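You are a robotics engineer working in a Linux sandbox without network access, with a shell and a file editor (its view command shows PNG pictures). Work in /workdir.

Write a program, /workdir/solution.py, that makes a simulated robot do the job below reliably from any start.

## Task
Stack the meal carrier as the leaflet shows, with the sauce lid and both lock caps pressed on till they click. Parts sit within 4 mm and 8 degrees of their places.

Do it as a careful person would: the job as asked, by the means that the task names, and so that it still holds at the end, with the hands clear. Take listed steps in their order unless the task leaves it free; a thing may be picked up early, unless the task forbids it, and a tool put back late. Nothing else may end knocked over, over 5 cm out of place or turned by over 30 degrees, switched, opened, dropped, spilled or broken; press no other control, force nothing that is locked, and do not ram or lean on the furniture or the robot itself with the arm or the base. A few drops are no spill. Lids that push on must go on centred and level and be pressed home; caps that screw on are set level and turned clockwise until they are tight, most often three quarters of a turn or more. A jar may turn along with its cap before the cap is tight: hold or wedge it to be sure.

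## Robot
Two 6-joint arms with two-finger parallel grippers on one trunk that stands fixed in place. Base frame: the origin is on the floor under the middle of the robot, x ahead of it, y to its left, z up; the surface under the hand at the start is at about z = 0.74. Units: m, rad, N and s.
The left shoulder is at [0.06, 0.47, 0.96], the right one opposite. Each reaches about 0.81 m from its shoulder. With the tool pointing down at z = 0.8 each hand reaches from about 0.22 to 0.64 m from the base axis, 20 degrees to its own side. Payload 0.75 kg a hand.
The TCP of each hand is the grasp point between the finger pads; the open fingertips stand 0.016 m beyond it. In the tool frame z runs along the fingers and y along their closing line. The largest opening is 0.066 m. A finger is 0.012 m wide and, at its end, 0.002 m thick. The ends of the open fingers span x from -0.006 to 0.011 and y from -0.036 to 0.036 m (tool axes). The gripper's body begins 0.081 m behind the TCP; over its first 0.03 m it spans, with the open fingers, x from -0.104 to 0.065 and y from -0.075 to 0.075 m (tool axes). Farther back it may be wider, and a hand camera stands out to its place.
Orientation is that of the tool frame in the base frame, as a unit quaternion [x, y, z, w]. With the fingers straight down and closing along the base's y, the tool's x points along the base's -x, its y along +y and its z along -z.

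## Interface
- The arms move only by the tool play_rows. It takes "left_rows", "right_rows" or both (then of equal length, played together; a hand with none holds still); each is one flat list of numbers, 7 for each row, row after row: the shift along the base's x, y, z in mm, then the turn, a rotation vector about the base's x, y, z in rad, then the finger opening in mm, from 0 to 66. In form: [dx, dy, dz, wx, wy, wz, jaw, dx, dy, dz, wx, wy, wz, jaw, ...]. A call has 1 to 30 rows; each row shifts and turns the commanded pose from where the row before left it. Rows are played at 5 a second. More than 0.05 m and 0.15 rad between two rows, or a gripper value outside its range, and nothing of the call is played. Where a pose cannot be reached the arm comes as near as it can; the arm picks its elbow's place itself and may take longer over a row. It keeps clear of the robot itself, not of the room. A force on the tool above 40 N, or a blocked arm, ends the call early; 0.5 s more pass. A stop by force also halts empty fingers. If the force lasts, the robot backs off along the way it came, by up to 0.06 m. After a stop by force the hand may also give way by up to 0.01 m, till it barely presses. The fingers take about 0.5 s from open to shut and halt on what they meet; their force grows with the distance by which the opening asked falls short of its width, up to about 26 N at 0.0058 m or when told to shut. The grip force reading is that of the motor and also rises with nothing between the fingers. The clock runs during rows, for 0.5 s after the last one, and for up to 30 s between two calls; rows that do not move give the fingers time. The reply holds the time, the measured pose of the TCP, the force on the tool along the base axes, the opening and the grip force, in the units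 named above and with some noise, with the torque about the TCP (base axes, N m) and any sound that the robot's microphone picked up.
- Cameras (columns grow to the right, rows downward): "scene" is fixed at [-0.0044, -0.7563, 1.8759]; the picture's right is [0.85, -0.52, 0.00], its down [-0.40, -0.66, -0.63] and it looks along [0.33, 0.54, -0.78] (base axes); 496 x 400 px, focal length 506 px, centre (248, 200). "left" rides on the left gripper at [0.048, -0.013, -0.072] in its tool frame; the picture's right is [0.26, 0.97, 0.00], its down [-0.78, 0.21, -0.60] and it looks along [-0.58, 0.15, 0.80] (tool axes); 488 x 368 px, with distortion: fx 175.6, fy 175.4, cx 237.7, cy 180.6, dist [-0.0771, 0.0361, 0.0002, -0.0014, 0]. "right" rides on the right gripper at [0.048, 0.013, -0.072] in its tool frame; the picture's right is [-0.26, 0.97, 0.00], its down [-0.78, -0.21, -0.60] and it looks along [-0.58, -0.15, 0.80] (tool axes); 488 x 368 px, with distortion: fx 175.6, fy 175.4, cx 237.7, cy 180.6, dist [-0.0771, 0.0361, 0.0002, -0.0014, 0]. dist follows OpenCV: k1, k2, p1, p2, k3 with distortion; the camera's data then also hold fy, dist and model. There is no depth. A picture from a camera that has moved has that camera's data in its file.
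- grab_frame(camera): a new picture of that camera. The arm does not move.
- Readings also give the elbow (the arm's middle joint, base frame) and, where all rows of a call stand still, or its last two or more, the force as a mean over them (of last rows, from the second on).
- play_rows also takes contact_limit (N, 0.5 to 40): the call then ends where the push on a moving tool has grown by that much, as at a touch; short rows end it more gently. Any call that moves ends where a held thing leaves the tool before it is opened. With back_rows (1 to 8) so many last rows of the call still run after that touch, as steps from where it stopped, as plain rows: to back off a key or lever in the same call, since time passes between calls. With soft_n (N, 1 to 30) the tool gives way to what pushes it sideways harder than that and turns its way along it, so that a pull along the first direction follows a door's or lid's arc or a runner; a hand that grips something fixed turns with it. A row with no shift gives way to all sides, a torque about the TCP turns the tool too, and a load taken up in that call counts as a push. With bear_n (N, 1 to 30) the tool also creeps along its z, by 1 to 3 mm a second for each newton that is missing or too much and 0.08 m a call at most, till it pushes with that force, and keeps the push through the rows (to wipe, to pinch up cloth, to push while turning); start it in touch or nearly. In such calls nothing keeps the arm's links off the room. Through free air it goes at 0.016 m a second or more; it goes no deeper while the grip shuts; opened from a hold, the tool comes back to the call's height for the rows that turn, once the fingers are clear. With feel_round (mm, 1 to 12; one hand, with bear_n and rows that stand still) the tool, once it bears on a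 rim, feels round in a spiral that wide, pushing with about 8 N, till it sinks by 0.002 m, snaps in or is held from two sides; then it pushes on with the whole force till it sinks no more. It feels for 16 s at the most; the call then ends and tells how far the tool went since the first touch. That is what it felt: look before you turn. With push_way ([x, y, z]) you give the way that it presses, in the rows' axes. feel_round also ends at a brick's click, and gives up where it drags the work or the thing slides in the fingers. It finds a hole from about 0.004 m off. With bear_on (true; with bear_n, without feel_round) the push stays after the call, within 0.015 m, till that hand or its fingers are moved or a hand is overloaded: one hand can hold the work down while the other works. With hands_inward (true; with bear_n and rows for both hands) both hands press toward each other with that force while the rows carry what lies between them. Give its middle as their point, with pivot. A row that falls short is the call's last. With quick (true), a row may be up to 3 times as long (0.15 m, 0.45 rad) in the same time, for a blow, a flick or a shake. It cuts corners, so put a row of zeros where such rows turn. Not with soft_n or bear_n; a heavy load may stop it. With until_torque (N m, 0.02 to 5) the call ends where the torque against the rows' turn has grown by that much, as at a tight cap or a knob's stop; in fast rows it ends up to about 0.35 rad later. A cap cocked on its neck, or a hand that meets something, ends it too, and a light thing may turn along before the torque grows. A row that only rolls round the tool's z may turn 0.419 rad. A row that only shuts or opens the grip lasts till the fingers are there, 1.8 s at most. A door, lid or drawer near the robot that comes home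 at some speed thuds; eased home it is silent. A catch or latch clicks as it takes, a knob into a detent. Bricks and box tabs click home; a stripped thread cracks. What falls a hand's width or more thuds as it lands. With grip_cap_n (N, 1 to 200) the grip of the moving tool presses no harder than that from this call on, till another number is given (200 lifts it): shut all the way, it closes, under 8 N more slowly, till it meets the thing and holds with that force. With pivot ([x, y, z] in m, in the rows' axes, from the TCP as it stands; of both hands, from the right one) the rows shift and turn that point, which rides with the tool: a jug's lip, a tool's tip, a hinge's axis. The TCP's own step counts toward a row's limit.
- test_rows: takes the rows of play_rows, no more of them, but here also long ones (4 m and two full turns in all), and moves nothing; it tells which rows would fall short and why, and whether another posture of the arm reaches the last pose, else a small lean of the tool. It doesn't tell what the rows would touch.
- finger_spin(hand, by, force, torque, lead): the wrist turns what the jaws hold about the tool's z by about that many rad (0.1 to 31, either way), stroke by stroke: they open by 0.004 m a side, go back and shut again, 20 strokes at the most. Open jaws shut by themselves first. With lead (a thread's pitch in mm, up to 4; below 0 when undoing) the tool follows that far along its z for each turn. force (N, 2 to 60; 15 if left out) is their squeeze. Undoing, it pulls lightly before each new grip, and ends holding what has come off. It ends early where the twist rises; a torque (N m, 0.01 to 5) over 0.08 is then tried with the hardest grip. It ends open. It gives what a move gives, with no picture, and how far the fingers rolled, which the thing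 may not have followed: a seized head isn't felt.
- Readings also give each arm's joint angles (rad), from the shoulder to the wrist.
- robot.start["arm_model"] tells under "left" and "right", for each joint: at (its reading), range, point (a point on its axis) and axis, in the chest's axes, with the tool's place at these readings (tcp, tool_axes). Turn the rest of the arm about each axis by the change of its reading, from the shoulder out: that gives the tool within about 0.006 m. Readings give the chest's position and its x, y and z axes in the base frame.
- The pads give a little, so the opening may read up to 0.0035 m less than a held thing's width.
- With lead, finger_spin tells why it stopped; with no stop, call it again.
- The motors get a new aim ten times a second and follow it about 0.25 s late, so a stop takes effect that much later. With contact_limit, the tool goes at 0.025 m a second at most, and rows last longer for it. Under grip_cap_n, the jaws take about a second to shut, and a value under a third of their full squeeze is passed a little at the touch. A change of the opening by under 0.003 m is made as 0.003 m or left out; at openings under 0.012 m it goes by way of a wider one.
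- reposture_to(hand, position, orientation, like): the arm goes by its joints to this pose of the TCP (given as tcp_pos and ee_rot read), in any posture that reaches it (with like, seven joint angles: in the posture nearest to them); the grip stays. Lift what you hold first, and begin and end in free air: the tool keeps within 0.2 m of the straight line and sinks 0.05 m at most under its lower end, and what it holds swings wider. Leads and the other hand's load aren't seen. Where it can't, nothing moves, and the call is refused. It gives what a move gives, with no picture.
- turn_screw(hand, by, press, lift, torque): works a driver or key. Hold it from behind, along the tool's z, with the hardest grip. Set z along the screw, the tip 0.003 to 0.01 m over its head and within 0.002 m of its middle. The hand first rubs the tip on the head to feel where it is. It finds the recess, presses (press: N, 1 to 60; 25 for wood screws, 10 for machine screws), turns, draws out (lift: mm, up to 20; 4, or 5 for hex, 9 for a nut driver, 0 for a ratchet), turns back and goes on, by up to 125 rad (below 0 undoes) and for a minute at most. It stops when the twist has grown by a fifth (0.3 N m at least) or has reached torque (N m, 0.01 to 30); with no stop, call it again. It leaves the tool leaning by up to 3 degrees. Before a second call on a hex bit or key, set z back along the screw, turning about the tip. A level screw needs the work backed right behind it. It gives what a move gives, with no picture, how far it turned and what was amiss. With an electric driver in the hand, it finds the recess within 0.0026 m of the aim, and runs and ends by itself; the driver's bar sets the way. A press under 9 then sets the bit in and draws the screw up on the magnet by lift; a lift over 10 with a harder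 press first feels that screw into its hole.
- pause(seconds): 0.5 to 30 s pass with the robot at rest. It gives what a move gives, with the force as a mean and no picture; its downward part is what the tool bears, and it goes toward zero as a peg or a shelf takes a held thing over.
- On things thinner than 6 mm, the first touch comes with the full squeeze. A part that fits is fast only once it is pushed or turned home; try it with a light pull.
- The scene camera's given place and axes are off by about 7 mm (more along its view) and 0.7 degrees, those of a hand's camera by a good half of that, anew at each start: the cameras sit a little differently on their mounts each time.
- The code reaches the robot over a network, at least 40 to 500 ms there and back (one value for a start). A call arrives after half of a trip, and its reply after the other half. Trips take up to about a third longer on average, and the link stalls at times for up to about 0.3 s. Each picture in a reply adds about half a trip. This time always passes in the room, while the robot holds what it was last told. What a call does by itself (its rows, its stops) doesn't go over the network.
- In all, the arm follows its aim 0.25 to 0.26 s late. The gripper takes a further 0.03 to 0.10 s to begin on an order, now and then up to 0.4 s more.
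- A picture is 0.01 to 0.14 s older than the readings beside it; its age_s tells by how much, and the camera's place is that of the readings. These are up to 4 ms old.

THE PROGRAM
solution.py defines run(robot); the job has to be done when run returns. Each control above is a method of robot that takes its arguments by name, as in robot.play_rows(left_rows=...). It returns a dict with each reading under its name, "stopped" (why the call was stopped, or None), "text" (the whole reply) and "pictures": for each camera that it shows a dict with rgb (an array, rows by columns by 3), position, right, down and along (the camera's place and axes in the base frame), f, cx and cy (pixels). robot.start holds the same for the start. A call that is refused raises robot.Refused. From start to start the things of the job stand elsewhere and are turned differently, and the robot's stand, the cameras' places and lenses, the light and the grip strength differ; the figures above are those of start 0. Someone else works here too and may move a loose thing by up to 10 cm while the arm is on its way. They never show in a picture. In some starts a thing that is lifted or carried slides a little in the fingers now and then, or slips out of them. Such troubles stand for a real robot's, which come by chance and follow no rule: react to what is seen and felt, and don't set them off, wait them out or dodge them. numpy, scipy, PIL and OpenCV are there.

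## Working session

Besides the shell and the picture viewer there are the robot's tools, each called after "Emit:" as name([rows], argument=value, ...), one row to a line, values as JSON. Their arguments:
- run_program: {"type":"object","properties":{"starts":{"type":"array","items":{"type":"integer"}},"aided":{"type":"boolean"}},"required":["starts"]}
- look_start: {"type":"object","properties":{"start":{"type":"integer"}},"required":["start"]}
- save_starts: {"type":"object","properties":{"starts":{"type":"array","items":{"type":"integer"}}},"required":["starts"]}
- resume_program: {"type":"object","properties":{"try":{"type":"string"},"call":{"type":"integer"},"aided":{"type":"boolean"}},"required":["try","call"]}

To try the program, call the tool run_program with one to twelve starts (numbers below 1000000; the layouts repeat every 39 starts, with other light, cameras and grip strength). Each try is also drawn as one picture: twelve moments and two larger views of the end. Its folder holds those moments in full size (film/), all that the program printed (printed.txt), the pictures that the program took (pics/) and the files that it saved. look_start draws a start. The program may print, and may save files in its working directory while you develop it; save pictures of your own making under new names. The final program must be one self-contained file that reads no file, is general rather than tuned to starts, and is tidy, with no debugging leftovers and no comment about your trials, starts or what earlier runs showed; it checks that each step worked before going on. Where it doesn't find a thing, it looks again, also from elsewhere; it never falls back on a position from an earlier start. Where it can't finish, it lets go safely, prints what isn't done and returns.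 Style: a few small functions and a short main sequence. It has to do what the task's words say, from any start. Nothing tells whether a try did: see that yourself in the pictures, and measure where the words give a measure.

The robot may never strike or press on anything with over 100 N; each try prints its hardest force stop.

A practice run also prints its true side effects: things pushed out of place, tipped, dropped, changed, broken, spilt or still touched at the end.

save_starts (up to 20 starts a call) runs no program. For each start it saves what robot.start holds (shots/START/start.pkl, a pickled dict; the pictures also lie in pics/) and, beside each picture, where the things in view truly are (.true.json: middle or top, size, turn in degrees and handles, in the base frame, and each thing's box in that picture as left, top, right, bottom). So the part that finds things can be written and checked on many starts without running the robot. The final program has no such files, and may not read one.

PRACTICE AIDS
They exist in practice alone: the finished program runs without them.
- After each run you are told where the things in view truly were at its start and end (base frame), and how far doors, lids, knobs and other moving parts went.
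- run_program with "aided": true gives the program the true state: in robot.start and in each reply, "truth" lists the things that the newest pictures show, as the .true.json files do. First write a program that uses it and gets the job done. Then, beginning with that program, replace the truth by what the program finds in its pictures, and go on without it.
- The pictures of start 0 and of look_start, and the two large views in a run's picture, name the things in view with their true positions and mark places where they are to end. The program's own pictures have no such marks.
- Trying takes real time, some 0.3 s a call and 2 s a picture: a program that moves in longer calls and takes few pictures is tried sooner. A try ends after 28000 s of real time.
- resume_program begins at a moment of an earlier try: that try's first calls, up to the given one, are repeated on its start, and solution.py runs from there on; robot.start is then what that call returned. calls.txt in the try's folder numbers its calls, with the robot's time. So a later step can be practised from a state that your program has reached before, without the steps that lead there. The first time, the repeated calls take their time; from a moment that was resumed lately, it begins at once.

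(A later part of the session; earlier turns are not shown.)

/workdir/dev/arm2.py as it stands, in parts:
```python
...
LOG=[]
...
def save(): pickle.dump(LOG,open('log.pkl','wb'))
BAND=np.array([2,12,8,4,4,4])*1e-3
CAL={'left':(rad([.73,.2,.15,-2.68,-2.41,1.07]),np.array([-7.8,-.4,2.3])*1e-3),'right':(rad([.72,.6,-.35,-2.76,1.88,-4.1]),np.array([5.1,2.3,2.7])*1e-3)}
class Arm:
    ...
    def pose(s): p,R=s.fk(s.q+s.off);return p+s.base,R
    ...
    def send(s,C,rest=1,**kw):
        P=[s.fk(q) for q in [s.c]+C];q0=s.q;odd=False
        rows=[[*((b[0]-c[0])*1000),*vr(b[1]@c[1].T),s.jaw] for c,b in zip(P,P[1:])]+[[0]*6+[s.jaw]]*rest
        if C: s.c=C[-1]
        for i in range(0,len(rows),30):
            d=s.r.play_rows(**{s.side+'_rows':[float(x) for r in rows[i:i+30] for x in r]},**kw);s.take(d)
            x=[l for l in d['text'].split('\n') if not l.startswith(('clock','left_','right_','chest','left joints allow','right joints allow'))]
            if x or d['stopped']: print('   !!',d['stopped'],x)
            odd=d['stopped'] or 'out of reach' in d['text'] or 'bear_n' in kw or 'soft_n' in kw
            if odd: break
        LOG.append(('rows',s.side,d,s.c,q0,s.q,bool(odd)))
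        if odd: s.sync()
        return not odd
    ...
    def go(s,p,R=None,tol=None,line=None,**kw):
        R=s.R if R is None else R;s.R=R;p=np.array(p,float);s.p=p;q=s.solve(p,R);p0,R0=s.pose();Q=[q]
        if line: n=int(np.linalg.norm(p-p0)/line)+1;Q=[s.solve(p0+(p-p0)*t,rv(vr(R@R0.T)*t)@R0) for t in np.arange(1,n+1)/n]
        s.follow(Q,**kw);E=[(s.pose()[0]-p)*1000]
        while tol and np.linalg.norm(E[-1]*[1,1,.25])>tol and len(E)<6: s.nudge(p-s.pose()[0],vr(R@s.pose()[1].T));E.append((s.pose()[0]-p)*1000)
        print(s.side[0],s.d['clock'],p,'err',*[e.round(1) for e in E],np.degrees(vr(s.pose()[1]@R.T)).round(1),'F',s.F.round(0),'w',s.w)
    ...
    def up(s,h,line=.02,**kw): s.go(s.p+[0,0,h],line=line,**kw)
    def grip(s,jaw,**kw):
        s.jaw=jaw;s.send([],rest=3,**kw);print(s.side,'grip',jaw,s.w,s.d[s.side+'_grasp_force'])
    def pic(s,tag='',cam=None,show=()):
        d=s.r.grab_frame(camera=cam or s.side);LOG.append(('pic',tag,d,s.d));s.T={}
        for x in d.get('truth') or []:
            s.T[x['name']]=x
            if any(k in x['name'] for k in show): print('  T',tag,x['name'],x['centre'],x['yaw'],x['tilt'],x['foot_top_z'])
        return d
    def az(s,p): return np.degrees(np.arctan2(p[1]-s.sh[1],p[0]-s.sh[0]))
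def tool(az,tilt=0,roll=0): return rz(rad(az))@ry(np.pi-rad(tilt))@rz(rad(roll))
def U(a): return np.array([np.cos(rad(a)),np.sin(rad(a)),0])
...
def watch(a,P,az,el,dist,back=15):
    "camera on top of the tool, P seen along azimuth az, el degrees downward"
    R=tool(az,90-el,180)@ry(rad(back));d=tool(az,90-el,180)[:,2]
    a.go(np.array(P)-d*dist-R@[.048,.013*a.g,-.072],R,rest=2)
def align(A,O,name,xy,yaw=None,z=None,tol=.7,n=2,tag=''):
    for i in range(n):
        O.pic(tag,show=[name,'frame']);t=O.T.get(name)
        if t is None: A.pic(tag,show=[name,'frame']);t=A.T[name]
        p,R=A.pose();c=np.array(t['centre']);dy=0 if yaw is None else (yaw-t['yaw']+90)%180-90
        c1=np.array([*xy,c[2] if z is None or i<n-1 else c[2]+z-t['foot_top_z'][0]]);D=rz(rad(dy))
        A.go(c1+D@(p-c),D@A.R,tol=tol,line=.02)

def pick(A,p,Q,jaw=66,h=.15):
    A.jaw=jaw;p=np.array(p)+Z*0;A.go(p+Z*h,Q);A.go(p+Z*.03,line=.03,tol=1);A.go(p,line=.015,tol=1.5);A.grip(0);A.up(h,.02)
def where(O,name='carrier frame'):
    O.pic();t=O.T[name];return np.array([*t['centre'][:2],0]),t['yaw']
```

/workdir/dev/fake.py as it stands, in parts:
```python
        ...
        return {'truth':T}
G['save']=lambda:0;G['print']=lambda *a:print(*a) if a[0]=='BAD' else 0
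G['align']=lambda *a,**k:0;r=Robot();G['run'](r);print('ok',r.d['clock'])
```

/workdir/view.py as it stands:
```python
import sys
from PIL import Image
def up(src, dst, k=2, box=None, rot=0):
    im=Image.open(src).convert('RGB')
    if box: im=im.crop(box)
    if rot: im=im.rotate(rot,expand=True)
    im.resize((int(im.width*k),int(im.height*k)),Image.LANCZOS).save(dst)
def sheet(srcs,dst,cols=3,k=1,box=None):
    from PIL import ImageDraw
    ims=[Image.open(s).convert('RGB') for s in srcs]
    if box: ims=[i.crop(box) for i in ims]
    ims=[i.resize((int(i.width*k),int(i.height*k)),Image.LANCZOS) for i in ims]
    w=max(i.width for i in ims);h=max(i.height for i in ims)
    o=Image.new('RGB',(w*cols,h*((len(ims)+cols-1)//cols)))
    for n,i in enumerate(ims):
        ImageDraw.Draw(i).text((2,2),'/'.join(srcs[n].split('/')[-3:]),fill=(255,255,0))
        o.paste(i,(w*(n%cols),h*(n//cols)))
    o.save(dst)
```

View /workdir/v/a.png

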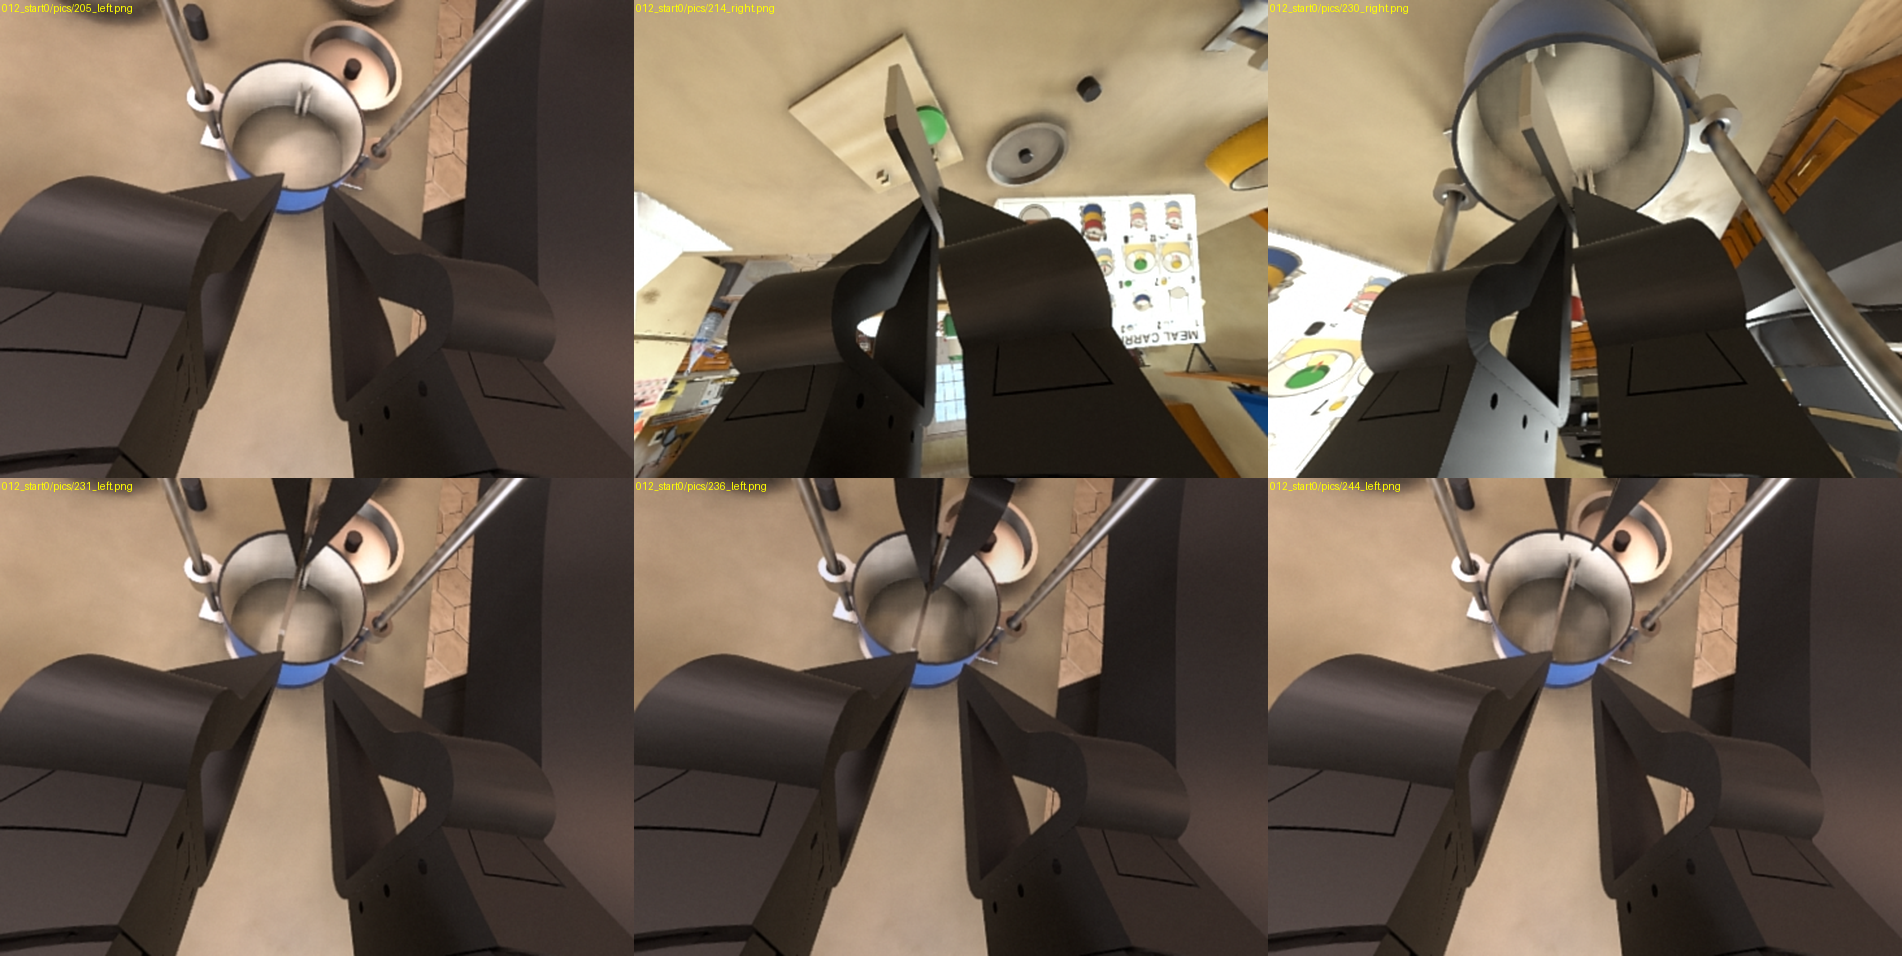

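```bash
cd /workdir && cat >> dev/arm2.py <<'E'
def lid(L,R,xy,top,off=[0,0,0]):
    F,yaw=where(L);az=R.az(xy);Q=tool(az,25,0);pick(R,np.array([*xy,.747])-Q[:,2]*.016,Q,40);Q=tool(yaw+90,25,0);t=F-Q[:,2]*.016+off
    R.go(t+Z*.975,Q);R.go(t+Z*(top-.009+.025),line=.02,tol=1);R.pic('lid own');L.pic('lid',show=['frame']);R.up(-.027,.005,contact_limit=8);R.grip(40);R.go(R.p-Q[:,2]*.08,line=.03);R.pic('lid done')
    print([(x['centre'],x['tilt'],x['foot_top_z']) for x in LOG[-1][2]['truth'] if x['name']=='carrier lid' and x['centre'][2]>.77])
def pot(L,R,N,xy,dirn,top):
    R.go([.33,-.22,1.02],tool(70,30,90));watch(R,[.36,0,.94],90,25,.19,12);F,yaw=where(R)
    L.go([.35,.3,1.05],tool(0,0,0))
    pick(L,np.array([*xy,.791])+U(dirn)*.056,tool(dirn-90,0,0),30,.12);L.go([.38,.2,1.01],tool(yaw,0,0));L.go(F+U(yaw+90)*.056+Z*1.005,tool(yaw,0,0))
    align(L,R,N,F[:2],yaw,z=.918);R.pic('above',show=[N]);L.up(-.03,.004);R.pic('in',show=['frame',N]);L.up(top-.888+.008,.008);L.up(-.012,.004,contact_limit=8)
    L.grip(20);L.up(.06,.015);L.go(L.p+[-.02,.1,.08],line=.04);R.pic('end',show=['frame',N]);R.go([.3,-.25,1.05],tool(60,20,90))
    watch(L,F+Z*(top+.05),-90,50,.19,12)
E
cat > dev/p5.py <<'E'
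def run(robot):
  try:
    L=Arm(robot,'left');R=Arm(robot,'right');R.go([.33,-.2,1.0],tool(50,20,0))
    lid(L,R,[.312,-.123],.802,[.004,0,0])
    pot(L,R,'yellow carrier pot',[.535,.222],146,.802)
    F,yaw=where(L);N='sauce tub';Q=tool(13,20,0);pick(R,np.array([.318,-.412,.753])-Q[:,2]*.016,Q);Q=tool(yaw+90,20,0);t=F-Q[:,2]*.016
    R.go(t+Z*.95-U(90)*.1,Q);R.go(t+Z*.86,line=.03);align(R,L,N,F[:2]+[.002,0],z=.82,n=1);R.pic('tub own',show=[N,'yellow']);L.pic('tub',show=[N]);R.up(-.018,.003,contact_limit=8);L.pic('tub in',show=[N]);R.grip(52)
    R.go(R.p-Q[:,2]*.08,line=.03);R.pic('tub done',show=[N]);c=R.T[N]['centre'];R.go(R.p+[0,-.1,.08],line=.04)
    N='sauce lid';Q=tool(20,20,0);pick(R,np.array([.538,-.293,.7515])-Q[:,2]*.016,Q);Q=tool(yaw+90,20,0);t=F-Q[:,2]*.016
    R.go(t+Z*.95-U(90)*.1,Q);R.go(t+Z*.86,line=.03);align(R,L,N,c[:2],z=.84,n=2);R.pic('slid own',show=['sauce']);L.pic('slid',show=['sauce'])
  finally: save()
E
cat dev/arm2.py dev/p5.py > solution.py; tail -1 runs/012_start0/calls.txt; sed -i "s/if a\[0\]=='BAD' else/if str(a[0])=='BAD' else/" dev/fake.py; python dev/fake.py runs/012_start0
```

```text
203 317.9 s grab_frame
BAD [ 0.308  -0.1285  0.7615] [ 0.951   0.4612  2.1724 -0.0492  0.0718  0.0566]Traceback (most recent call last):
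  File "/workdir/dev/fake.py", line 24, in <module>
    G['align']=lambda *a,**k:0;r=Robot();G['run'](r);print('ok',r.d['clock'])
                                         ~~~~~~~~^^^
  File "<string>", line 117, in run
  File "<string>", line 104, in lid
  File "<string>", line 100, in pick
  File "<string>", line 61, in go
  File "<string>", line 34, in solve
RuntimeError
```

```bash
cd /workdir && sed -i 's/az=R.az(xy);Q=tool(az,25,0)/az=R.az(xy)+(50 if xy[0]<.4 else 0);Q=tool(az,25,0)/' dev/arm2.py && sed -i 's/Q=tool(13,20,0)/Q=tool(90,20,0)/' dev/p5.py && cat dev/arm2.py dev/p5.py > solution.py; python dev/fake.py runs/012_start0
```

```text
ok 467.0
```

Emit:
resume_program(try="012_start0", call=203, aided=true)

```text
start 0: the program ran to its end; ended at 489 s after 104 calls; force stops 0; side effects: cantina tub lid is still touched; picture: runs/013_start0/film.png
truly, at the start (base frame, m): carrier frame middle [0.535, 0.021, 0.839], turned 15.0 degrees; blue carrier pot middle [0.328, 0.234, 0.767], turned -77.0 degrees; yellow carrier pot middle [0.535, 0.222, 0.767], turned -124.0 degrees; red carrier pot middle [0.518, 0.421, 0.767], turned 176.0 degrees; carrier lid middle [0.312, -0.123, 0.748], turned -87.0 degrees; carrier lid middle [0.579, -0.147, 0.748], turned 0.0 degrees; carrier lid middle [0.325, -0.267, 0.748], turned 4.0 degrees; pot divider middle [0.604, -0.316, 0.766], turned -60.0 degrees; sauce tub middle [0.318, -0.412, 0.754], turned 57.0 degrees; carrier handle middle [0.364, 0.036, 0.762], turned -65.0 degrees; sauce lid middle [0.539, -0.292, 0.754], turned 122.0 degrees; lock cap middle [0.481, -0.113, 0.75], turned -116.0 degrees; lock cap middle [0.396, -0.422, 0.75], turned 42.0 degrees; meal carrier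 leaflet middle [0.764, 0.06, 0.873], turned -87.0 degrees
truly, at the end (base frame, m): carrier frame middle [0.363, -0.001, 0.839], turned 0.0 degrees; blue carrier pot middle [0.362, -0.001, 0.772], turned -1.0 degrees; yellow carrier pot middle [0.365, -0.002, 0.838], turned 179.0 degrees; red carrier pot middle [0.518, 0.421, 0.767], turned 176.0 degrees; carrier lid middle [0.366, -0.003, 0.802], turned -101.0 degrees; carrier lid middle [0.579, -0.147, 0.748], turned 0.0 degrees; carrier lid middle [0.325, -0.267, 0.748], turned 4.0 degrees; sauce tub middle [0.367, -0.002, 0.827], turned 49.0 degrees; carrier handle middle [0.328, 0.42, 0.762], turned 0.0 degrees; sauce lid middle [0.366, -0.002, 0.845], turned -169.0 degrees; lock cap middle [0.481, -0.113, 0.75], turned -116.0 degrees; lock cap middle [0.396, -0.422, 0.75], turned 42.0 degrees; meal carrier leaflet middle [0.764, 0.06, 0.873], turned -87.0 degrees; drying board middle [0.559, -0.342, 0.751], turned -59.0 degrees
truly, parts that move: white pizza box lid flap turns from 90 (shut) to 0 (open) degrees: 0 at the start, 0 to 0 on the way, 0 at the end
8 ] err [0.2 1.3 1.2] [-1.3  0.1  0.4] [-1.9  0.3 -0.4] [-2.3  1.1 -1.1] [-2.3  1.1 -1.2] [-2.   2.  -2.1] [ 0.2 -0.1 -0.1] F [-2.  1.  7.] w 0.038
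  T tub own yellow carrier pot [0.364, 0.0, 0.837] 178.0 8 [0.796, 0.879]
  T tub own sauce tub [0.362, 0.003, 0.832] 54.0 0 [0.818, 0.846]
  T tub sauce tub [0.362, 0.003, 0.832] 54.0 0 [0.818, 0.846]
   !! stopped in row 5 (right hand): the force on the tool changed by as much as was asked; the commanded pose now lies on the row's line, as far along as the tool got ["stopped in row 5 (right hand): the force on the tool changed by as much as was asked; the commanded pose now lies on the row's line, as far along as the tool got"]
r 454.4 [ 0.3642 -0.0034  0.83  ] err [-1.9  2.6 15.9] [ 0.6 -0.4 -0.2] F [-1. -2.  6.] w 0.038
  T tub in sauce tub [0.362, 0.004, 0.832] 54.0 1 [0.818, 0.846]
right grip 52 0.052 0.1
r 458.4 [ 0.3633 -0.0307  0.9052] err [ 2.3 -1.7 -3.6] [-0.4  0.   0.5] F [ 3.  3. -1.] w 0.052
  T tub done sauce tub [0.367, -0.002, 0.827] 49.0 8 [0.81, 0.845]
r 460.8 [ 0.3633 -0.1307  0.9852] err [ 1.4 -1.   2.5] [-0.1 -0.2  0.4] F [3. 3. 0.] w 0.052
r 463.7 [ 0.5329 -0.2949  0.9165] err [-4.1 -0.3 -6. ] [-0.1  0.5  0.1] F [-3. -1.  0.] w 0.066
r 466.8 [ 0.5329 -0.2949  0.7965] err [0.8 1.1 1.8] [-0.7  0.7  0.6] [ 0.1 -0.1 -0.1] F [-0.  1.  1.] w 0.066
r 469.9 [ 0.5329 -0.2949  0.7665] err [1.3 1.6 0.9] [0.2 0.  0.5] [-0.2  0.4  0.1] F [-2.  0.  1.] w 0.066
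right grip 0 0.045 26.4
r 474.2 [ 0.5329 -0.2949  0.9165] err [0.4 0.3 1.1] [ 0.2  0.4 -0.3] F [ 0. -0. -2.] w 0.045
r 477.3 [ 0.3618 -0.1045  0.965 ] err [0.3 0.6 1.8] [ 0.3 -0.7  0.1] F [ 1.  2. -0.] w 0.045
r 479.5 [ 0.3618 -0.0045  0.875 ] err [-0.2  0.6 -3.2] [-0.4 -0.2 -0.2] F [-2. -2.  0.] w 0.045
  T  carrier frame [0.363, -0.001, 0.839] 0.0 0 [0.74, 0.938]
  T  sauce lid [0.362, 0.001, 0.859] -169.0 1 [0.853, 0.864]
r 482.6 [ 0.3666 -0.0069  0.8718] err [ 1.  -0.8 -0.5] [ 0.6 -0.3 -0.3] [-0.3  0.2  0.2] F [-3. -3.  0.] w 0.045
  T  carrier frame [0.363, -0.001, 0.839] 0.0 0 [0.74, 0.938]
  T  sauce lid [0.367, -0.002, 0.859] -169.0 1 [0.853, 0.864]
r 487.1 [ 0.3671 -0.0072  0.8585] err [-0.8  0.2  1.4] [-0.  -0.8 -0.7] [-0.5  0.  -0.6] [ 0.5 -0.2 -0.3] F [-1. -1.  1.] w 0.045
  T slid own sauce tub [0.367, -0.002, 0.827] 49.0 8 [0.81, 0.845]
  T slid own sauce lid [0.366, -0.002, 0.845] -169.0 1 [0.839, 0.851]
  T slid sauce tub [0.367, -0.002, 0.827] 49.0 8 [0.81, 0.845]
  T slid sauce lid [0.366, -0.002, 0.845] -169.0 1 [0.839, 0.851]
```

```bash
cd /workdir && head -52 runs/013_start0/printed.txt | cut -c1-200 | sed 's/carrier //' | grep -v "^[lr] .*err \[[^[]*\] \[[^[]*\] F" | head -36; python -c "
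from view import *
import glob
f=sorted(glob.glob('runs/013_start0/pics/*.png'));print(len(f))
sheet([f[i] for i in (2,3,4,8,9,10,11,13,15)],'v/a.png',3,1.3)"
```

```text
r 332.1 [ 0.3136 -0.1296  0.7915] err [ 1.9 -4.4 -0.5] [-0.1 -1.4 -0.4] [-1.2 -0.9 -0.7] [-1.2 -0.2 -0.2] [-0.9  1.1 -0.4] [-1.4  0.4 -0.3] [ 0.5 -0.2 -0. ] F [-1. -1.  0.] w 0.04
right grip 0 0.0175 25.8
  T lid frame [0.361, 0.001, 0.839] -1.0 0 [0.74, 0.938]
   !! stopped in row 6 (right hand): the force on the tool changed by as much as was asked; the commanded pose now lies on the row's line, as far along as the tool got ["stopped in row 6 (right hand):
right grip 40 0.0395 0.1
[([0.364, 0.001, 0.802], 8, [0.785, 0.819])]
l 372.7 [0.4886 0.2533 0.821 ] err [ 1.6  0.9 -1.8] [-2.5  1.3 -2.9] [ 0.9  1.  -3.1] [ 0.  -0.8 -3.4] [-0.3  0.5 -4. ] [-2.   0.7 -3.5] [ 0.5  0.8 -0. ] F [ 3. -0. -3.] w 0.0297
l 376.8 [0.4886 0.2533 0.791 ] err [ 3.  -1.7  3.6] [-0.5  2.1  3. ] [-0.2 -0.5  1.7] [0.1 0.3 0. ] F [ 1. -0.  2.] w 0.0297
left grip 0 0.002 26.1
  T  frame [0.361, 0.001, 0.839] -1.0 0 [0.74, 0.938]
  T  yellow pot [0.349, 0.0, 0.976] 172.0 1 [0.948, 1.004]
l 393.6 [0.3614 0.0578 1.0033] err [ 1.5  1.9 -0.1] [ 1.  -1.5  0.8] [0.9 0.8 0.8] [-1.6  0.1  1.1] [0.  0.7 1. ] [-1.4 -1.6  1.6] [-0.1  0.3  0. ] F [-2.  2. -1.] w 0.002
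  T  frame [0.361, 0.001, 0.839] -1.0 0 [0.74, 0.938]
  T  yellow pot [0.36, -0.001, 0.978] 179.0 1 [0.95, 1.006]
l 402.2 [0.3611 0.0582 0.9729] err [ 1.6 -0.7 -3. ] [-1.5  2.2 -2.8] [ 0.9  0.3 -0.4] [-0.2 -0.9 -0.2] [-0.7  0.5  0.1] [ 0.4 -0.5  0.5] [-0.1 -0.1  0.2] F [ 0. -0. -3.] w 0.002
  T above yellow pot [0.362, 0.001, 0.947] 179.0 1 [0.918, 0.975]
  T in frame [0.361, 0.001, 0.839] -1.0 0 [0.74, 0.938]
  T in yellow pot [0.364, -0.003, 0.926] 179.0 4 [0.895, 0.958]
   !! stopped in row 6 (left hand): the force on the tool changed by as much as was asked; the commanded pose now lies on the row's line, as far along as the tool got ["stopped in row 6 (left hand): t
left grip 20 0.0203 0.1
  T end frame [0.362, 0.001, 0.839] -2.0 0 [0.74, 0.938]
  T end yellow pot [0.364, 0.0, 0.838] 178.0 8 [0.796, 0.879]
right grip 0 0.0382 26.1
  T  frame [0.362, 0.001, 0.839] -2.0 0 [0.74, 0.938]
21
```

View /workdir/v/a.png

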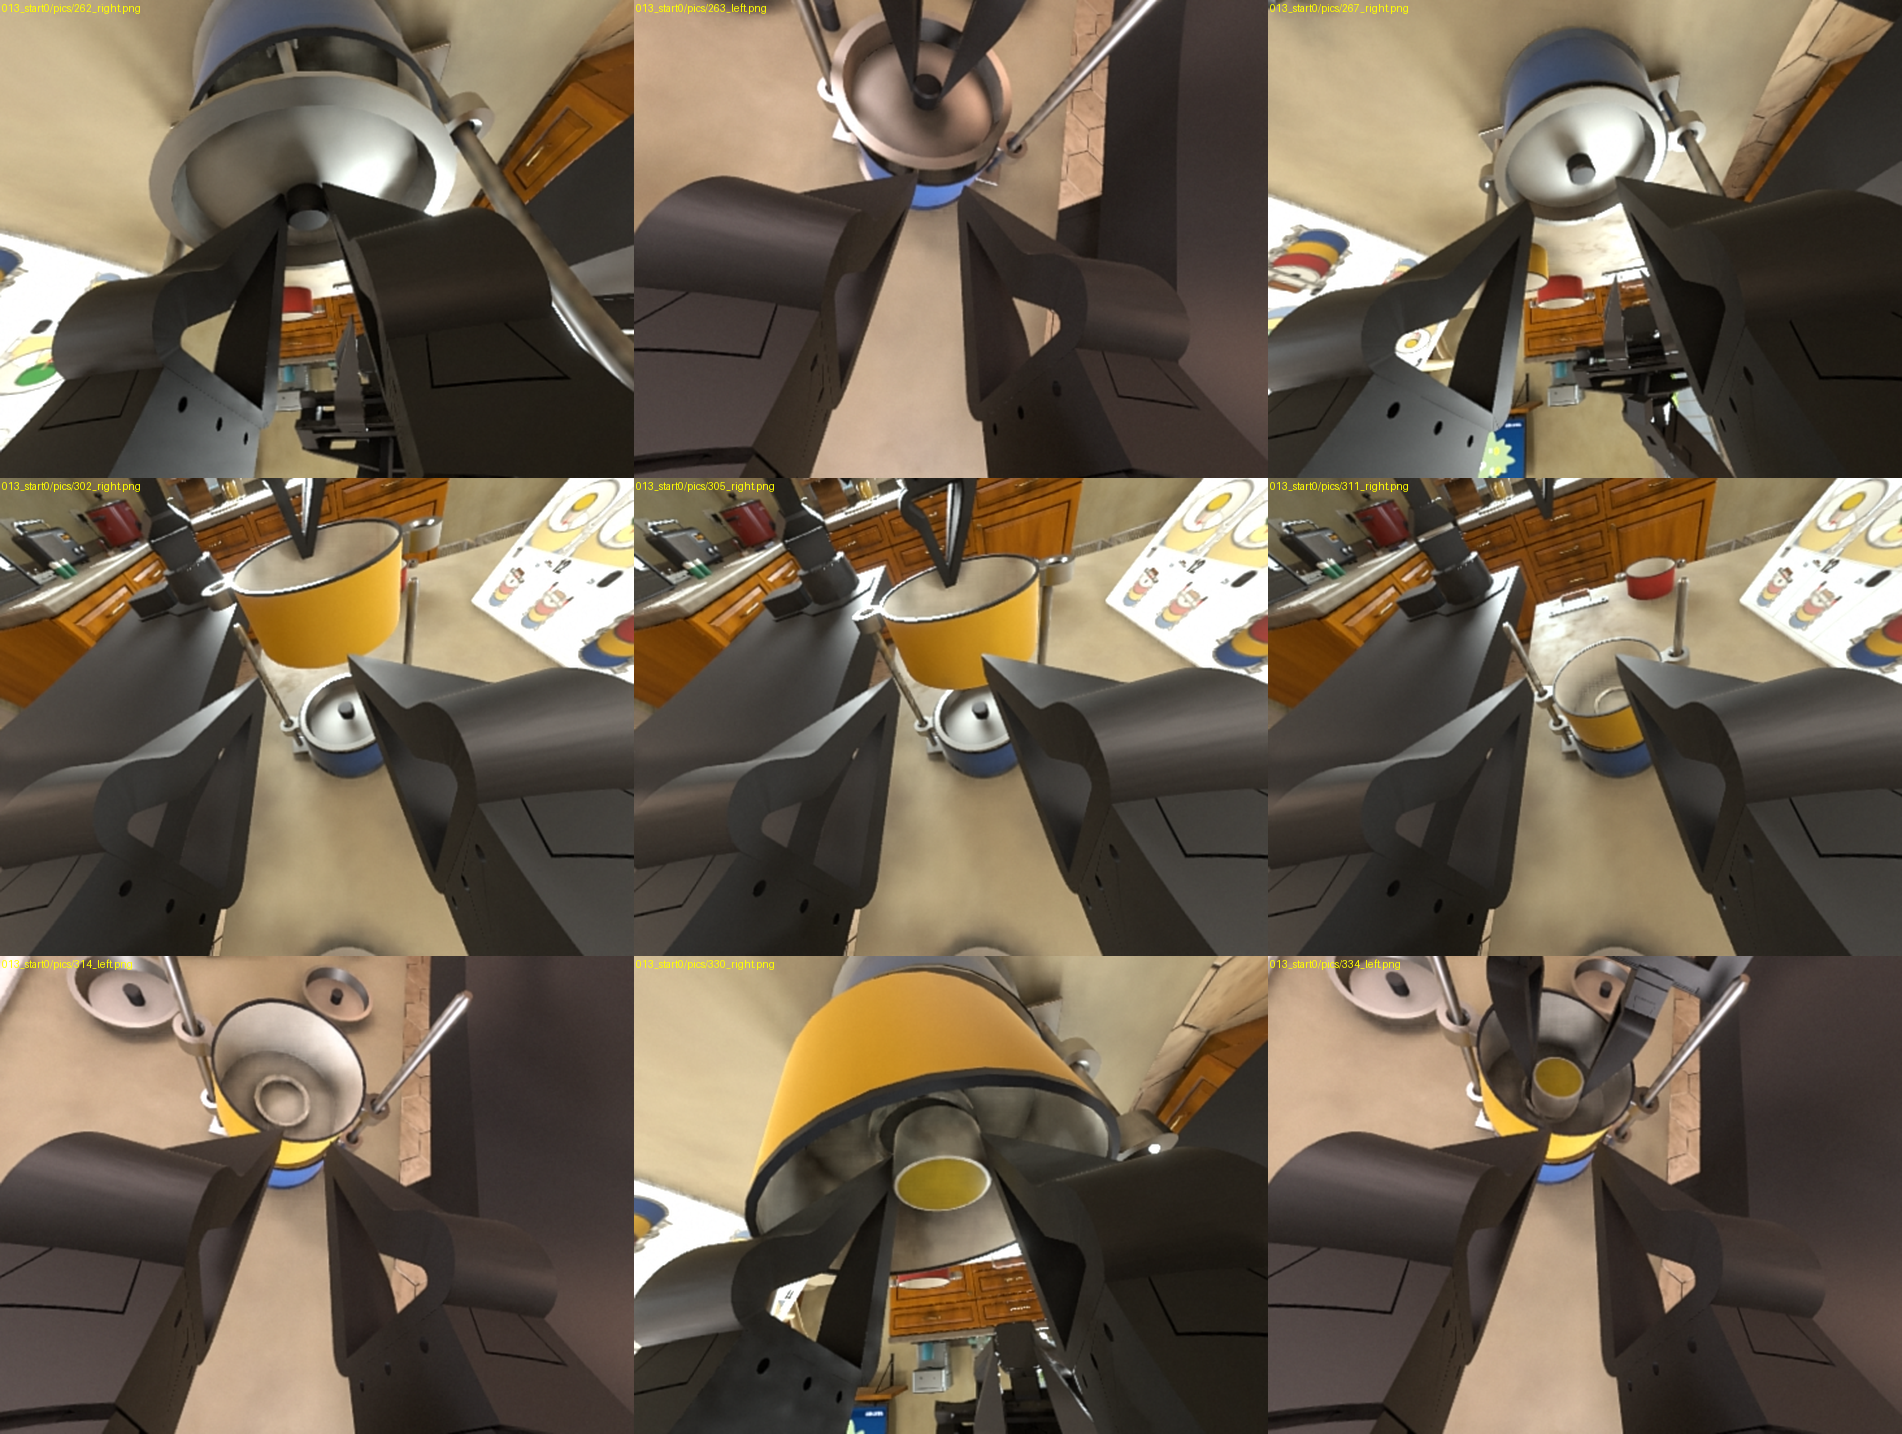

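```bash
cd /workdir && python - <<'E'
import pickle,numpy as np
import matplotlib
E
python - <<'E'
import pickle,numpy as np
np.set_printoptions(precision=1,suppress=True,linewidth=220)
O=pickle.load(open('/workdir/runs/007_start0/o.pkl','rb'))
for side,S in O[:1]+O[2:]:
    print(side,S[0][1])
    for j in (0,1,3,4,5,6): print(j,' '.join('%3.0f'%((s[2][j]-S[0][1][j])*1e3*(-1 if j==1 else 1)) for s in S))
    print('c',' '.join('%3.0f'%(s[0]*5) for s in S))
L=pickle.load(open('/workdir/runs/013_start0/log.pkl','rb'))
pc=None;n=0
for e in L:
    if e[0]=='rows' and e[1]=='left':
        _,_,d,c,q0,q,odd=e
        if pc is not None and abs(c-pc).max()<.04 and n<18: n+=1;print('%5.1f'%d['clock'],'dc',' '.join('%6.1f'%x for x in (c-pc)*1e3),'| dq',' '.join('%6.1f'%x for x in (q-q0)*1e3),'| c-q',' '.join('%6.1f'%x for x in (c-q)*1e3))
        pc=c
E
```

```text
right [1.  0.5 0.  1.3 0.  1.3 1. ]
0   2   2   2   5   7  15  21  24  31  35  38  38  38  38  31  28  26  19  10   7   3  -5  -9 -12 -18 -18 -12 -12  -9  -0   2   7  10  21 -23 -23  21 -26
1  -7  -8  -8  -8  -8  -8  -8  -8  -7  -3   4   6   7   7   7   7   7   7   0  -5  -7 -10 -14 -17 -26 -26 -27 -27 -27 -27 -26 -22 -17 -12 -26 -27 -10 -19
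3   1   1   3  10  10  15  22  25  31  34  38  39  41  41  41  38  34  32  25  18  15  15  10   6  -6  -6  -8  -6  -1   1   3  18  24  25   1  -4  27   4
4   2   2   2   2   9   9  16  24  24  30  37  37  38  38  35  30  23  16  16   9   3   2  -2 -10 -16 -17 -17 -12  -5  -5   3  10  16  16 -19 -19  14 -10
5   5   5   4   4  11  12  14  25  26  33  40  40  40  40  31  31  30  14  12  12  -3  -5  -9 -12 -12 -12 -14 -14 -14  -3   4   5  12  12 -21 -23  12 -16
6  -2  -2  -2   5   5  11  21  23  28  30  39  39  39  39  32  30  21  18   9   9  -2  -9 -10 -12 -17 -17 -12 -12 -10  -3   4   7   9  18 -19 -19  16 -26
c   0   0   0   5  10  15  20  25  30  35  40  40  40  35  30  25  20  15  10   5   0  -5 -10 -15 -20 -20 -15 -10  -5   0   5  10  15  20 -20 -20  20 -20
left [ 1.   0.4  0.   1.5  0.   1.3 -1. ]
0   2   2   2   2   7  12  18  23  28  32  37  37  37  37  33  30  25  19   9   9   4  -0  -5 -10 -19 -19 -19 -14  -7  -3  -0   7  14  18 -21 -21  23 -16
1  -4  -4  -6  -6  -6  -6  -4  -4  -1   6  11  13  13  13  13  13  13   8   3  -1  -8 -10 -18 -23 -29 -30 -30 -29 -29 -29 -27 -22 -20 -17 -32 -36 -10 -20
3  18  16  14  14  14  21  25  30  37  41  47  47  49  49  47  42  37  32  27  25  16  11  -0  -5 -10 -12 -10  -7  -1   4   7   9  11  14 -14 -21  20   2
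4  -2  -2  -2   2   5  10  16  21  30  31  38  38  38  35  33  26  21  17  16   7   0  -3 -10 -14 -14 -14 -14 -12  -9  -2   5   9  10  16 -19 -21  16 -21
5  -1  -1  -1   1   3   6  13  17  26  27  31  33  33  31  29  29  22  19  13   3  -1  -4  -6  -9 -13 -13 -18 -13  -6  -6  -1   5  17  17 -11 -11  22 -15
6   3   3   3   3   7   9  16  21  24  28  38  38  38  38  36  26  22  19  12  10   5   2  -4  -7 -23 -23 -23 -12  -7  -5  -2   2   9  21 -16 -18  22 -12
c   0   0   0   5  10  15  20  25  30  35  40  40  40  35  30  25  20  15  10   5   0  -5 -10 -15 -20 -20 -15 -10  -5   0   5  10  15  20 -20 -20  20 -20
367.6 dc    5.3    0.0    0.0    9.6   15.0   12.1 | dq    0.4    1.5    1.4    7.2   15.3   12.0 | c-q    1.1  -16.7   -2.5    3.8    3.4   -6.7
368.8 dc    1.1    0.0    0.0  -10.7  -18.0  -11.1 | dq    0.9   -0.6    1.8   -9.4  -18.4   -9.0 | c-q    1.2  -16.2   -4.3    2.6    3.9   -8.8
370.1 dc    0.5    0.0    0.0   10.9    7.8   10.3 | dq    0.8    0.6   -0.2    9.3   -0.4    4.0 | c-q    0.9  -16.8   -4.1    4.2   12.1   -2.5
371.4 dc    0.0    0.0    0.0  -10.6    1.0    0.0 | dq    0.5   -0.1    2.6   -7.5   -0.3    5.0 | c-q    0.4  -16.7   -6.8    1.2   13.3   -7.5
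372.7 dc    0.0  -27.4    0.0    9.9    3.0   -8.1 | dq    0.8   -0.9   -0.2    1.3    9.2   -3.0 | c-q   -0.4  -43.2   -6.6    9.8    7.1  -12.5
375.5 dc    0.0    0.0    0.0   -9.4   25.2   10.4 | dq   -0.6    0.6    1.4   -9.2   21.1   16.0 | c-q   -2.2  -13.8    2.0    6.5    4.4  -13.4
376.8 dc    4.2    0.0    0.0   12.2  -13.5  -15.3 | dq    1.3    2.4    0.4    8.7   -9.9  -12.0 | c-q    0.7  -16.2    1.6   10.0    0.8  -16.7
378.5 dc    0.0    0.0    0.0    0.0    0.0    0.0 | dq    0.6    0.6   -0.3    0.2    1.6   -7.0 | c-q    0.1  -16.8    1.9    9.7   -0.8   -9.7
388.5 dc    6.0    0.0    0.0    9.7  -11.9    1.1 | dq    1.9    5.7  -13.1    6.9    0.5    3.0 | c-q   -2.0   -9.7  -32.4    8.1   11.5   -6.7
389.8 dc    0.9    0.0    0.0  -10.4   18.3   -8.7 | dq    0.2    0.2   -0.4   -6.9    9.5   -5.0 | c-q   -1.4  -10.0  -32.0    4.5   20.3  -10.4
391.0 dc    0.7    0.0    0.0    9.7    0.0   10.2 | dq    2.0    0.5   -1.6    7.0    6.1    3.0 | c-q   -2.6  -10.5  -30.4    7.3   14.2   -3.2
392.4 dc    0.0    0.0    0.0  -10.5   -6.6    0.0 | dq    1.0    0.1    0.0  -11.0   -2.1    9.0 | c-q   -3.6  -10.6  -30.5    7.8    9.6  -12.2
393.6 dc   -4.5    0.0    0.0   12.1   -1.8   -7.5 | dq    0.2    0.8   -3.5   12.1   -1.8   -5.0 | c-q   -8.3  -11.5  -27.0    7.9    9.6  -14.7
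396.9 dc    4.6    0.0    0.0    9.0   13.6   11.5 | dq   -0.1   -4.4    6.8    4.0   14.0   12.0 | c-q   -1.8  -32.0  -31.9    8.8   14.9   -8.1
398.2 dc    0.6    0.0    0.0   -9.3  -18.9  -11.7 | dq    1.2   -0.3   -7.4   -7.3   -7.2   -3.0 | c-q   -2.4  -31.6  -24.5    6.7    3.1  -16.8
399.5 dc    0.0    0.0    0.0   11.1   11.9   -1.9 | dq   -0.3   -0.5    0.1    8.9   -1.6   -5.0 | c-q   -2.0  -31.1  -24.7    8.9   16.6  -13.7
400.8 dc    0.0    0.0    0.0  -10.3    1.7    9.1 | dq    0.7   -0.9    0.5   -3.7    6.8    0.0 | c-q   -2.8  -30.2  -25.1    2.4   11.5   -4.6
402.2 dc    0.0    0.0    0.0    0.0  -10.9    1.1 | dq   -0.5    0.6   -2.2   -0.2   -5.5    5.0 | c-q   -2.3  -30.8  -22.9    2.6    6.1   -8.5Traceback (most recent call last):
  File "<stdin>", line 2, in <module>
ModuleNotFoundError: No module named 'matplotlib'
```

```bash
cd /workdir && sed -i 's/BAND=np.array(\[2,12,8,4,4,4\])/BAND=np.array([2,12,7,1.5,2,1.5])/' dev/arm2.py && sed -i "s/print('   !!',d\['stopped'\],x)/print('   !!',[l[:150] for l in x])/" dev/arm2.py && awk '$2>340 && $2<356' runs/013_start0/calls.txt; grep -n "lid" runs/013_start0/printed.txt | head -3; sed -n 8,13p runs/013_start0/printed.txt | cut -c1-150
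```

```text
216 340.1 s play_rows
217 342.7 s play_rows
218 343.1 s grab_frame
219 343.6 s grab_frame
220 345.9 s play_rows
221 347.6 s play_rows
222 349.2 s play_rows
223 349.6 s grab_frame
224 353.5 s play_rows
9:  T lid carrier frame [0.361, 0.001, 0.839] -1.0 0 [0.74, 0.938]
73:  T  sauce lid [0.362, 0.001, 0.859] -169.0 1 [0.853, 0.864]
76:  T  sauce lid [0.367, -0.002, 0.859] -169.0 1 [0.853, 0.864]
r 342.7 [ 0.3649 -0.0058  0.8325] err [ 0.9 -0.3 -0.3] [ 0.1 -0.3 -0.3] F [1. 1. 0.] w 0.0175
  T lid carrier frame [0.361, 0.001, 0.839] -1.0 0 [0.74, 0.938]
   !! stopped in row 6 (right hand): the force on the tool changed by as much as was asked; the commanded pose now lies on the row's line, as far alon
r 345.9 [ 0.3649 -0.0058  0.8055] err [-0.6  0.6 14. ] [ 0.2 -0.6  0.7] F [-2. -0.  1.] w 0.0175
right grip 40 0.0395 0.1
r 349.2 [ 0.3643 -0.0396  0.878 ] err [ 1.3 -1.1 -5.7] [-0.3  0.4 -0.8] F [ 2.  3. -1.] w 0.0395
```

```bash
cd /workdir && cat > dev/p6.py <<'E'
def run(robot):
  try:
    L=Arm(robot,'left');R=Arm(robot,'right');R.R=tool(89,25,0)
    def tl(tag):
        R.pic();print('  ',tag,[(x['centre'],x['tilt'],x['foot_top_z']) for x in LOG[-1][2]['truth'] if x['name'] in('carrier lid','blue carrier pot') and x['centre'][2]>.77])
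    tl('start');p0=np.array([.3649-.004,-.0058,.8325])
    for off in ([0,0,0],[.002,0,0],[-.003,0,0],[0,.003,0]):
        R.go(p0+off,tol=.8,line=.01);tl('above');R.up(-.027,.005,contact_limit=6);tl('in %s'%off)
    for off in ([.004,0,0],[-.003,-.003,0]):
        R.go(p0+off,tol=.8,line=.01);R.up(-.008,.005);tl('above');R.send([],rest=2,bear_n=6,feel_round=6,push_way=[0,0,-1]);print(R.d['clock'],R.pose()[0],R.F);tl('felt %s'%off)
  finally: save()
E
cat dev/arm2.py dev/p6.py > solution.py
```

```text
(no output)
```

Emit:
resume_program(try="013_start0", call=219, aided=true)

```text
start 0: the program ran to its end; ended at 429 s after 51 calls; force stops 0; side effects: cantina lid is still touched; picture: runs/014_start0/film.png
truly, at the start (base frame, m): carrier frame middle [0.535, 0.021, 0.839], turned 15.0 degrees; blue carrier pot middle [0.328, 0.234, 0.767], turned -77.0 degrees; yellow carrier pot middle [0.535, 0.222, 0.767], turned -124.0 degrees; red carrier pot middle [0.518, 0.421, 0.767], turned 176.0 degrees; carrier lid middle [0.312, -0.123, 0.748], turned -87.0 degrees; carrier lid middle [0.579, -0.147, 0.748], turned 0.0 degrees; carrier lid middle [0.325, -0.267, 0.748], turned 4.0 degrees; pot divider middle [0.604, -0.316, 0.766], turned -60.0 degrees; sauce tub middle [0.318, -0.412, 0.754], turned 57.0 degrees; carrier handle middle [0.364, 0.036, 0.762], turned -65.0 degrees; sauce lid middle [0.539, -0.292, 0.754], turned 122.0 degrees; lock cap middle [0.481, -0.113, 0.75], turned -116.0 degrees; lock cap middle [0.396, -0.422, 0.75], turned 42.0 degrees; meal carrier leaflet middle [0.764, 0.06, 0.873], turned -87.0 degrees
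truly, at the end (base frame, m): carrier frame middle [0.361, -0.001, 0.839], turned -4.0 degrees; blue carrier pot middle [0.361, -0.002, 0.772], turned -5.0 degrees; yellow carrier pot middle [0.535, 0.222, 0.767], turned -124.0 degrees; red carrier pot middle [0.518, 0.421, 0.767], turned 176.0 degrees; carrier lid middle [0.36, 0.0, 0.8], turned -102.0 degrees; carrier lid middle [0.579, -0.147, 0.748], turned 0.0 degrees; carrier lid middle [0.325, -0.267, 0.748], turned 4.0 degrees; sauce tub middle [0.318, -0.412, 0.754], turned 57.0 degrees; carrier handle middle [0.328, 0.42, 0.762], turned 0.0 degrees; sauce lid middle [0.538, -0.293, 0.754], turned 123.0 degrees; lock cap middle [0.481, -0.113, 0.75], turned -116.0 degrees; lock cap middle [0.396, -0.422, 0.75], turned 42.0 degrees; drying board middle [0.559, -0.342, 0.751], turned -59.0 degrees; meal carrier leaflet middle [0.764, 0.06, 0.873], turned -87.0 degrees
1. -2.  1.] w 0.0175
   in [0.002, 0, 0] [([0.361, 0.002, 0.772], 0, [0.745, 0.8]), ([0.362, 0.003, 0.797], 3, [0.786, 0.809])]
r 374.1 [ 0.3579 -0.0058  0.8325] err [-0.3 -1.5 -5.6] [-0.3 -1.  -1.7] [ 0.  -1.  -1.2] [-0.1 -1.  -1. ] [ 0.4  0.4 -0.4] [ 0.4 -0.1 -0.1] F [ 2.  3. -2.] w 0.0175
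   above [([0.361, 0.002, 0.772], 0, [0.745, 0.8]), ([0.358, 0.001, 0.819], 3, [0.807, 0.83])]
r 377.5 [ 0.3579 -0.0058  0.8055] err [3.  0.2 3.6] [ 0.8 -0.3 -0.5] F [1. 0. 1.] w 0.0175
   in [-0.003, 0, 0] [([0.361, 0.002, 0.772], 0, [0.745, 0.8]), ([0.361, 0.001, 0.796], 2, [0.786, 0.806])]
r 382.3 [ 0.3609 -0.0028  0.8325] err [-0.6 -0.7 -4. ] [-0.8  0.6 -3.2] [ 0.1  0.3 -2.4] [0.2 0.1 0.1] F [-0. -1. -2.] w 0.0175
   above [([0.36, 0.001, 0.772], 0, [0.745, 0.8]), ([0.361, 0.004, 0.817], 1, [0.807, 0.826])]
   !! ["stopped in row 6 (right hand): the force on the tool changed by as much as was asked; the commanded pose now lies on the row's line, as far along as t"]
r 385.9 [ 0.3609 -0.0028  0.8055] err [ 0.6 -0.8  5.7] [0.2 0.3 0.5] F [ 0. -0.  0.] w 0.0175
   in [0, 0.003, 0] [([0.361, 0.002, 0.772], 0, [0.745, 0.8]), ([0.361, 0.003, 0.798], 4, [0.785, 0.811])]
r 394.7 [ 0.3649 -0.0058  0.8325] err [-1.3 -2.3 -6.7] [1.4 0.2 0.3] [1.3 0.6 1.9] [-0.3  0.6  2.1] [-1.4 -0.8  2.5] [ 0.1 -0.   3.2] [ 0.   0.1 -0.1] F [ 1.  1. -2.] w 0.0175
r 396.4 [ 0.3649 -0.0058  0.8245] err [ 0.9 -0.6  3. ] [ 0.3 -0.1  0.1] F [1. 1. 1.] w 0.0175
   above [([0.361, 0.001, 0.772], 0, [0.745, 0.8]), ([0.365, 0.0, 0.814], 4, [0.801, 0.826])]
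   !! ['the right tool went since the first touch: [-0.0002, 0.0057, -0.0052]']
415.0 [0.3661 0.0009 0.8153] [-1.66 -0.84  6.56]
   felt [0.004, 0, 0] [([0.362, 0.006, 0.773], 0, [0.745, 0.8]), ([0.367, 0.008, 0.802], 8, [0.783, 0.821])]
r 422.5 [ 0.3579 -0.0088  0.8325] err [ 3.8 -5.8 -7.5] [ 2.9 -5.5 -6.2] [ 0.1 -2.8 -4.4] [ 1.3 -0.1 -1.8] [-0.1 -0.3 -2.1] [ 0.3 -0.4  0.2] F [ 1.  1. -2.] w 0.0175
r 424.1 [ 0.3579 -0.0088  0.8245] err [-1.7 -0.5  2. ] [0.3 0.3 0.1] F [-0. -2.  0.] w 0.0175
   above [([0.361, -0.003, 0.772], 0, [0.745, 0.8]), ([0.356, -0.002, 0.813], 4, [0.8, 0.826])]
   !! ['the right tool went since the first touch: [0.0029, 0.0004, -0.0064]', 'stopped in row 2 (right hand): it sank and bears again, or is held from two sides; the commanded pose is now the measured one']
428.6 [ 0.3608 -0.0064  0.8129] [-0.64 -2.03  3.38]
   felt [-0.003, -0.003, 0] [([0.361, -0.002, 0.772], 0, [0.745, 0.8]), ([0.36, 0.0, 0.8], 6, [0.785, 0.815])]
```

```bash
cd /workdir && head -9 runs/014_start0/printed.txt | cut -c1-200;  awk '$2>349 && $2<358' runs/014_start0/calls.txt
```

```text
   start [([0.36, 0.001, 0.772], 0, [0.745, 0.8]), ([0.365, 0.0, 0.818], 0, [0.81, 0.827])]
r 351.0 [ 0.3609 -0.0058  0.8325] err [-0.9 -2.4 -5. ] [-1.  -1.7 -6. ] [-1.9 -1.7 -5.6] [-1.3 -0.5 -3.1] [ 0.  -0.1 -2.1] [ 0.5 -0.5  0.3] F [ 2.  3. -2.] w 0.0175
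   above [([0.36, 0.001, 0.772], 0, [0.745, 0.8]), ([0.361, 0.001, 0.817], 1, [0.808, 0.826])]
r 354.2 [ 0.3609 -0.0058  0.8055] err [-0.5 -0.7  2.5] [ 0.3 -0.3  0.2] F [-1. -3.  2.] w 0.0175
   in [0, 0, 0] [([0.36, 0.001, 0.772], 0, [0.745, 0.8]), ([0.36, 0.0, 0.794], 0, [0.786, 0.803])]
r 362.8 [ 0.3629 -0.0058  0.8325] err [ 0.2 -2.9 -4.5] [ 0.4 -0.5 -2.2] [ 0.7  0.2 -1.5] [-1.   0.9 -1.5] [ 0.7  0.7 -0.1] [ 0.2 -0.1 -0. ] [ 0.  -0.2 -0.1] F [-0. -1. -3.] w 0.0175
   above [([0.36, 0.001, 0.772], 0, [0.745, 0.8]), ([0.362, 0.001, 0.819], 1, [0.81, 0.828])]
   !! ["stopped in row 7 (right hand): the force on the tool changed by as much as was asked; the commanded pose now lies on the row's line, as far along as t"]
r 366.6 [ 0.3629 -0.0058  0.8055] err [-0.5  1.8  5.1] [ 0.5 -0.2  0.2] F [-1. -2.  1.] w 0.0175
224 349.6 s play_rows
225 351.0 s play_rows
226 351.4 s grab_frame
227 354.2 s play_rows
228 354.6 s grab_frame
229 356.4 s play_rows
230 357.7 s play_rows
```

```bash
cd /workdir && cat > dev/p7.py <<'E'
def run(robot):
  try:
    L=Arm(robot,'left');R=Arm(robot,'right');R.R=Q=tool(89,25,0);R.grip(40);R.go(R.p-Q[:,2]*.08,line=.03)
    pot(L,R,'yellow carrier pot',[.535,.222],146,.802)
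    F,yaw=where(L,'yellow carrier pot');N='sauce tub';Q=tool(90,20,0);pick(R,np.array([.318,-.412,.756])-Q[:,2]*.016,Q);Q=tool(89,20,0);t=F-Q[:,2]*.016
    R.go(t+Z*.95-U(90)*.1,Q);R.go(t+Z*.86,line=.03);align(R,L,N,F[:2],z=.822,n=2);R.pic('tub own',show=[N,'yellow']);p0=R.p
    for off in ([.002,0,0],[0,-.003,0],[-.004,0,0],[0,0,0]):
        R.go(p0+off,tol=.8,line=.01);L.pic('above %s'%off,show=[N]);R.up(-.02,.004,contact_limit=6);L.pic('in',show=[N,'yellow'])
    R.grip(52)
    R.go(R.p-Q[:,2]*.08,line=.03);R.pic('tub done',show=[N]);c=R.T[N]['centre'];R.go(R.p+[0,-.1,.08],line=.04)
    N='sauce lid';Q=tool(20,20,0);pick(R,np.array([.538,-.293,.7525])-Q[:,2]*.016,Q);Q=tool(89,20,0);t=F-Q[:,2]*.016
    R.go(t+Z*.95-U(90)*.1,Q);R.go(t+Z*.86,line=.03);align(R,L,N,c[:2],z=.84,n=2);R.pic('slid own',show=['sauce']);L.pic('slid',show=['sauce'])
  finally: save()
E
cat dev/arm2.py dev/p7.py > solution.py; python dev/fake.py runs/014_start0
```

```text
BAD [0.5349 0.1165 0.965 ] NoneTraceback (most recent call last):
  File "/workdir/dev/fake.py", line 24, in <module>
    G['align']=lambda *a,**k:0;r=Robot();G['run'](r);print('ok',r.d['clock'])
                                         ~~~~~~~~^^^
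  File "<string>", line 119, in run
  File "<string>", line 61, in go
  File "<string>", line 34, in solve
RuntimeError
```

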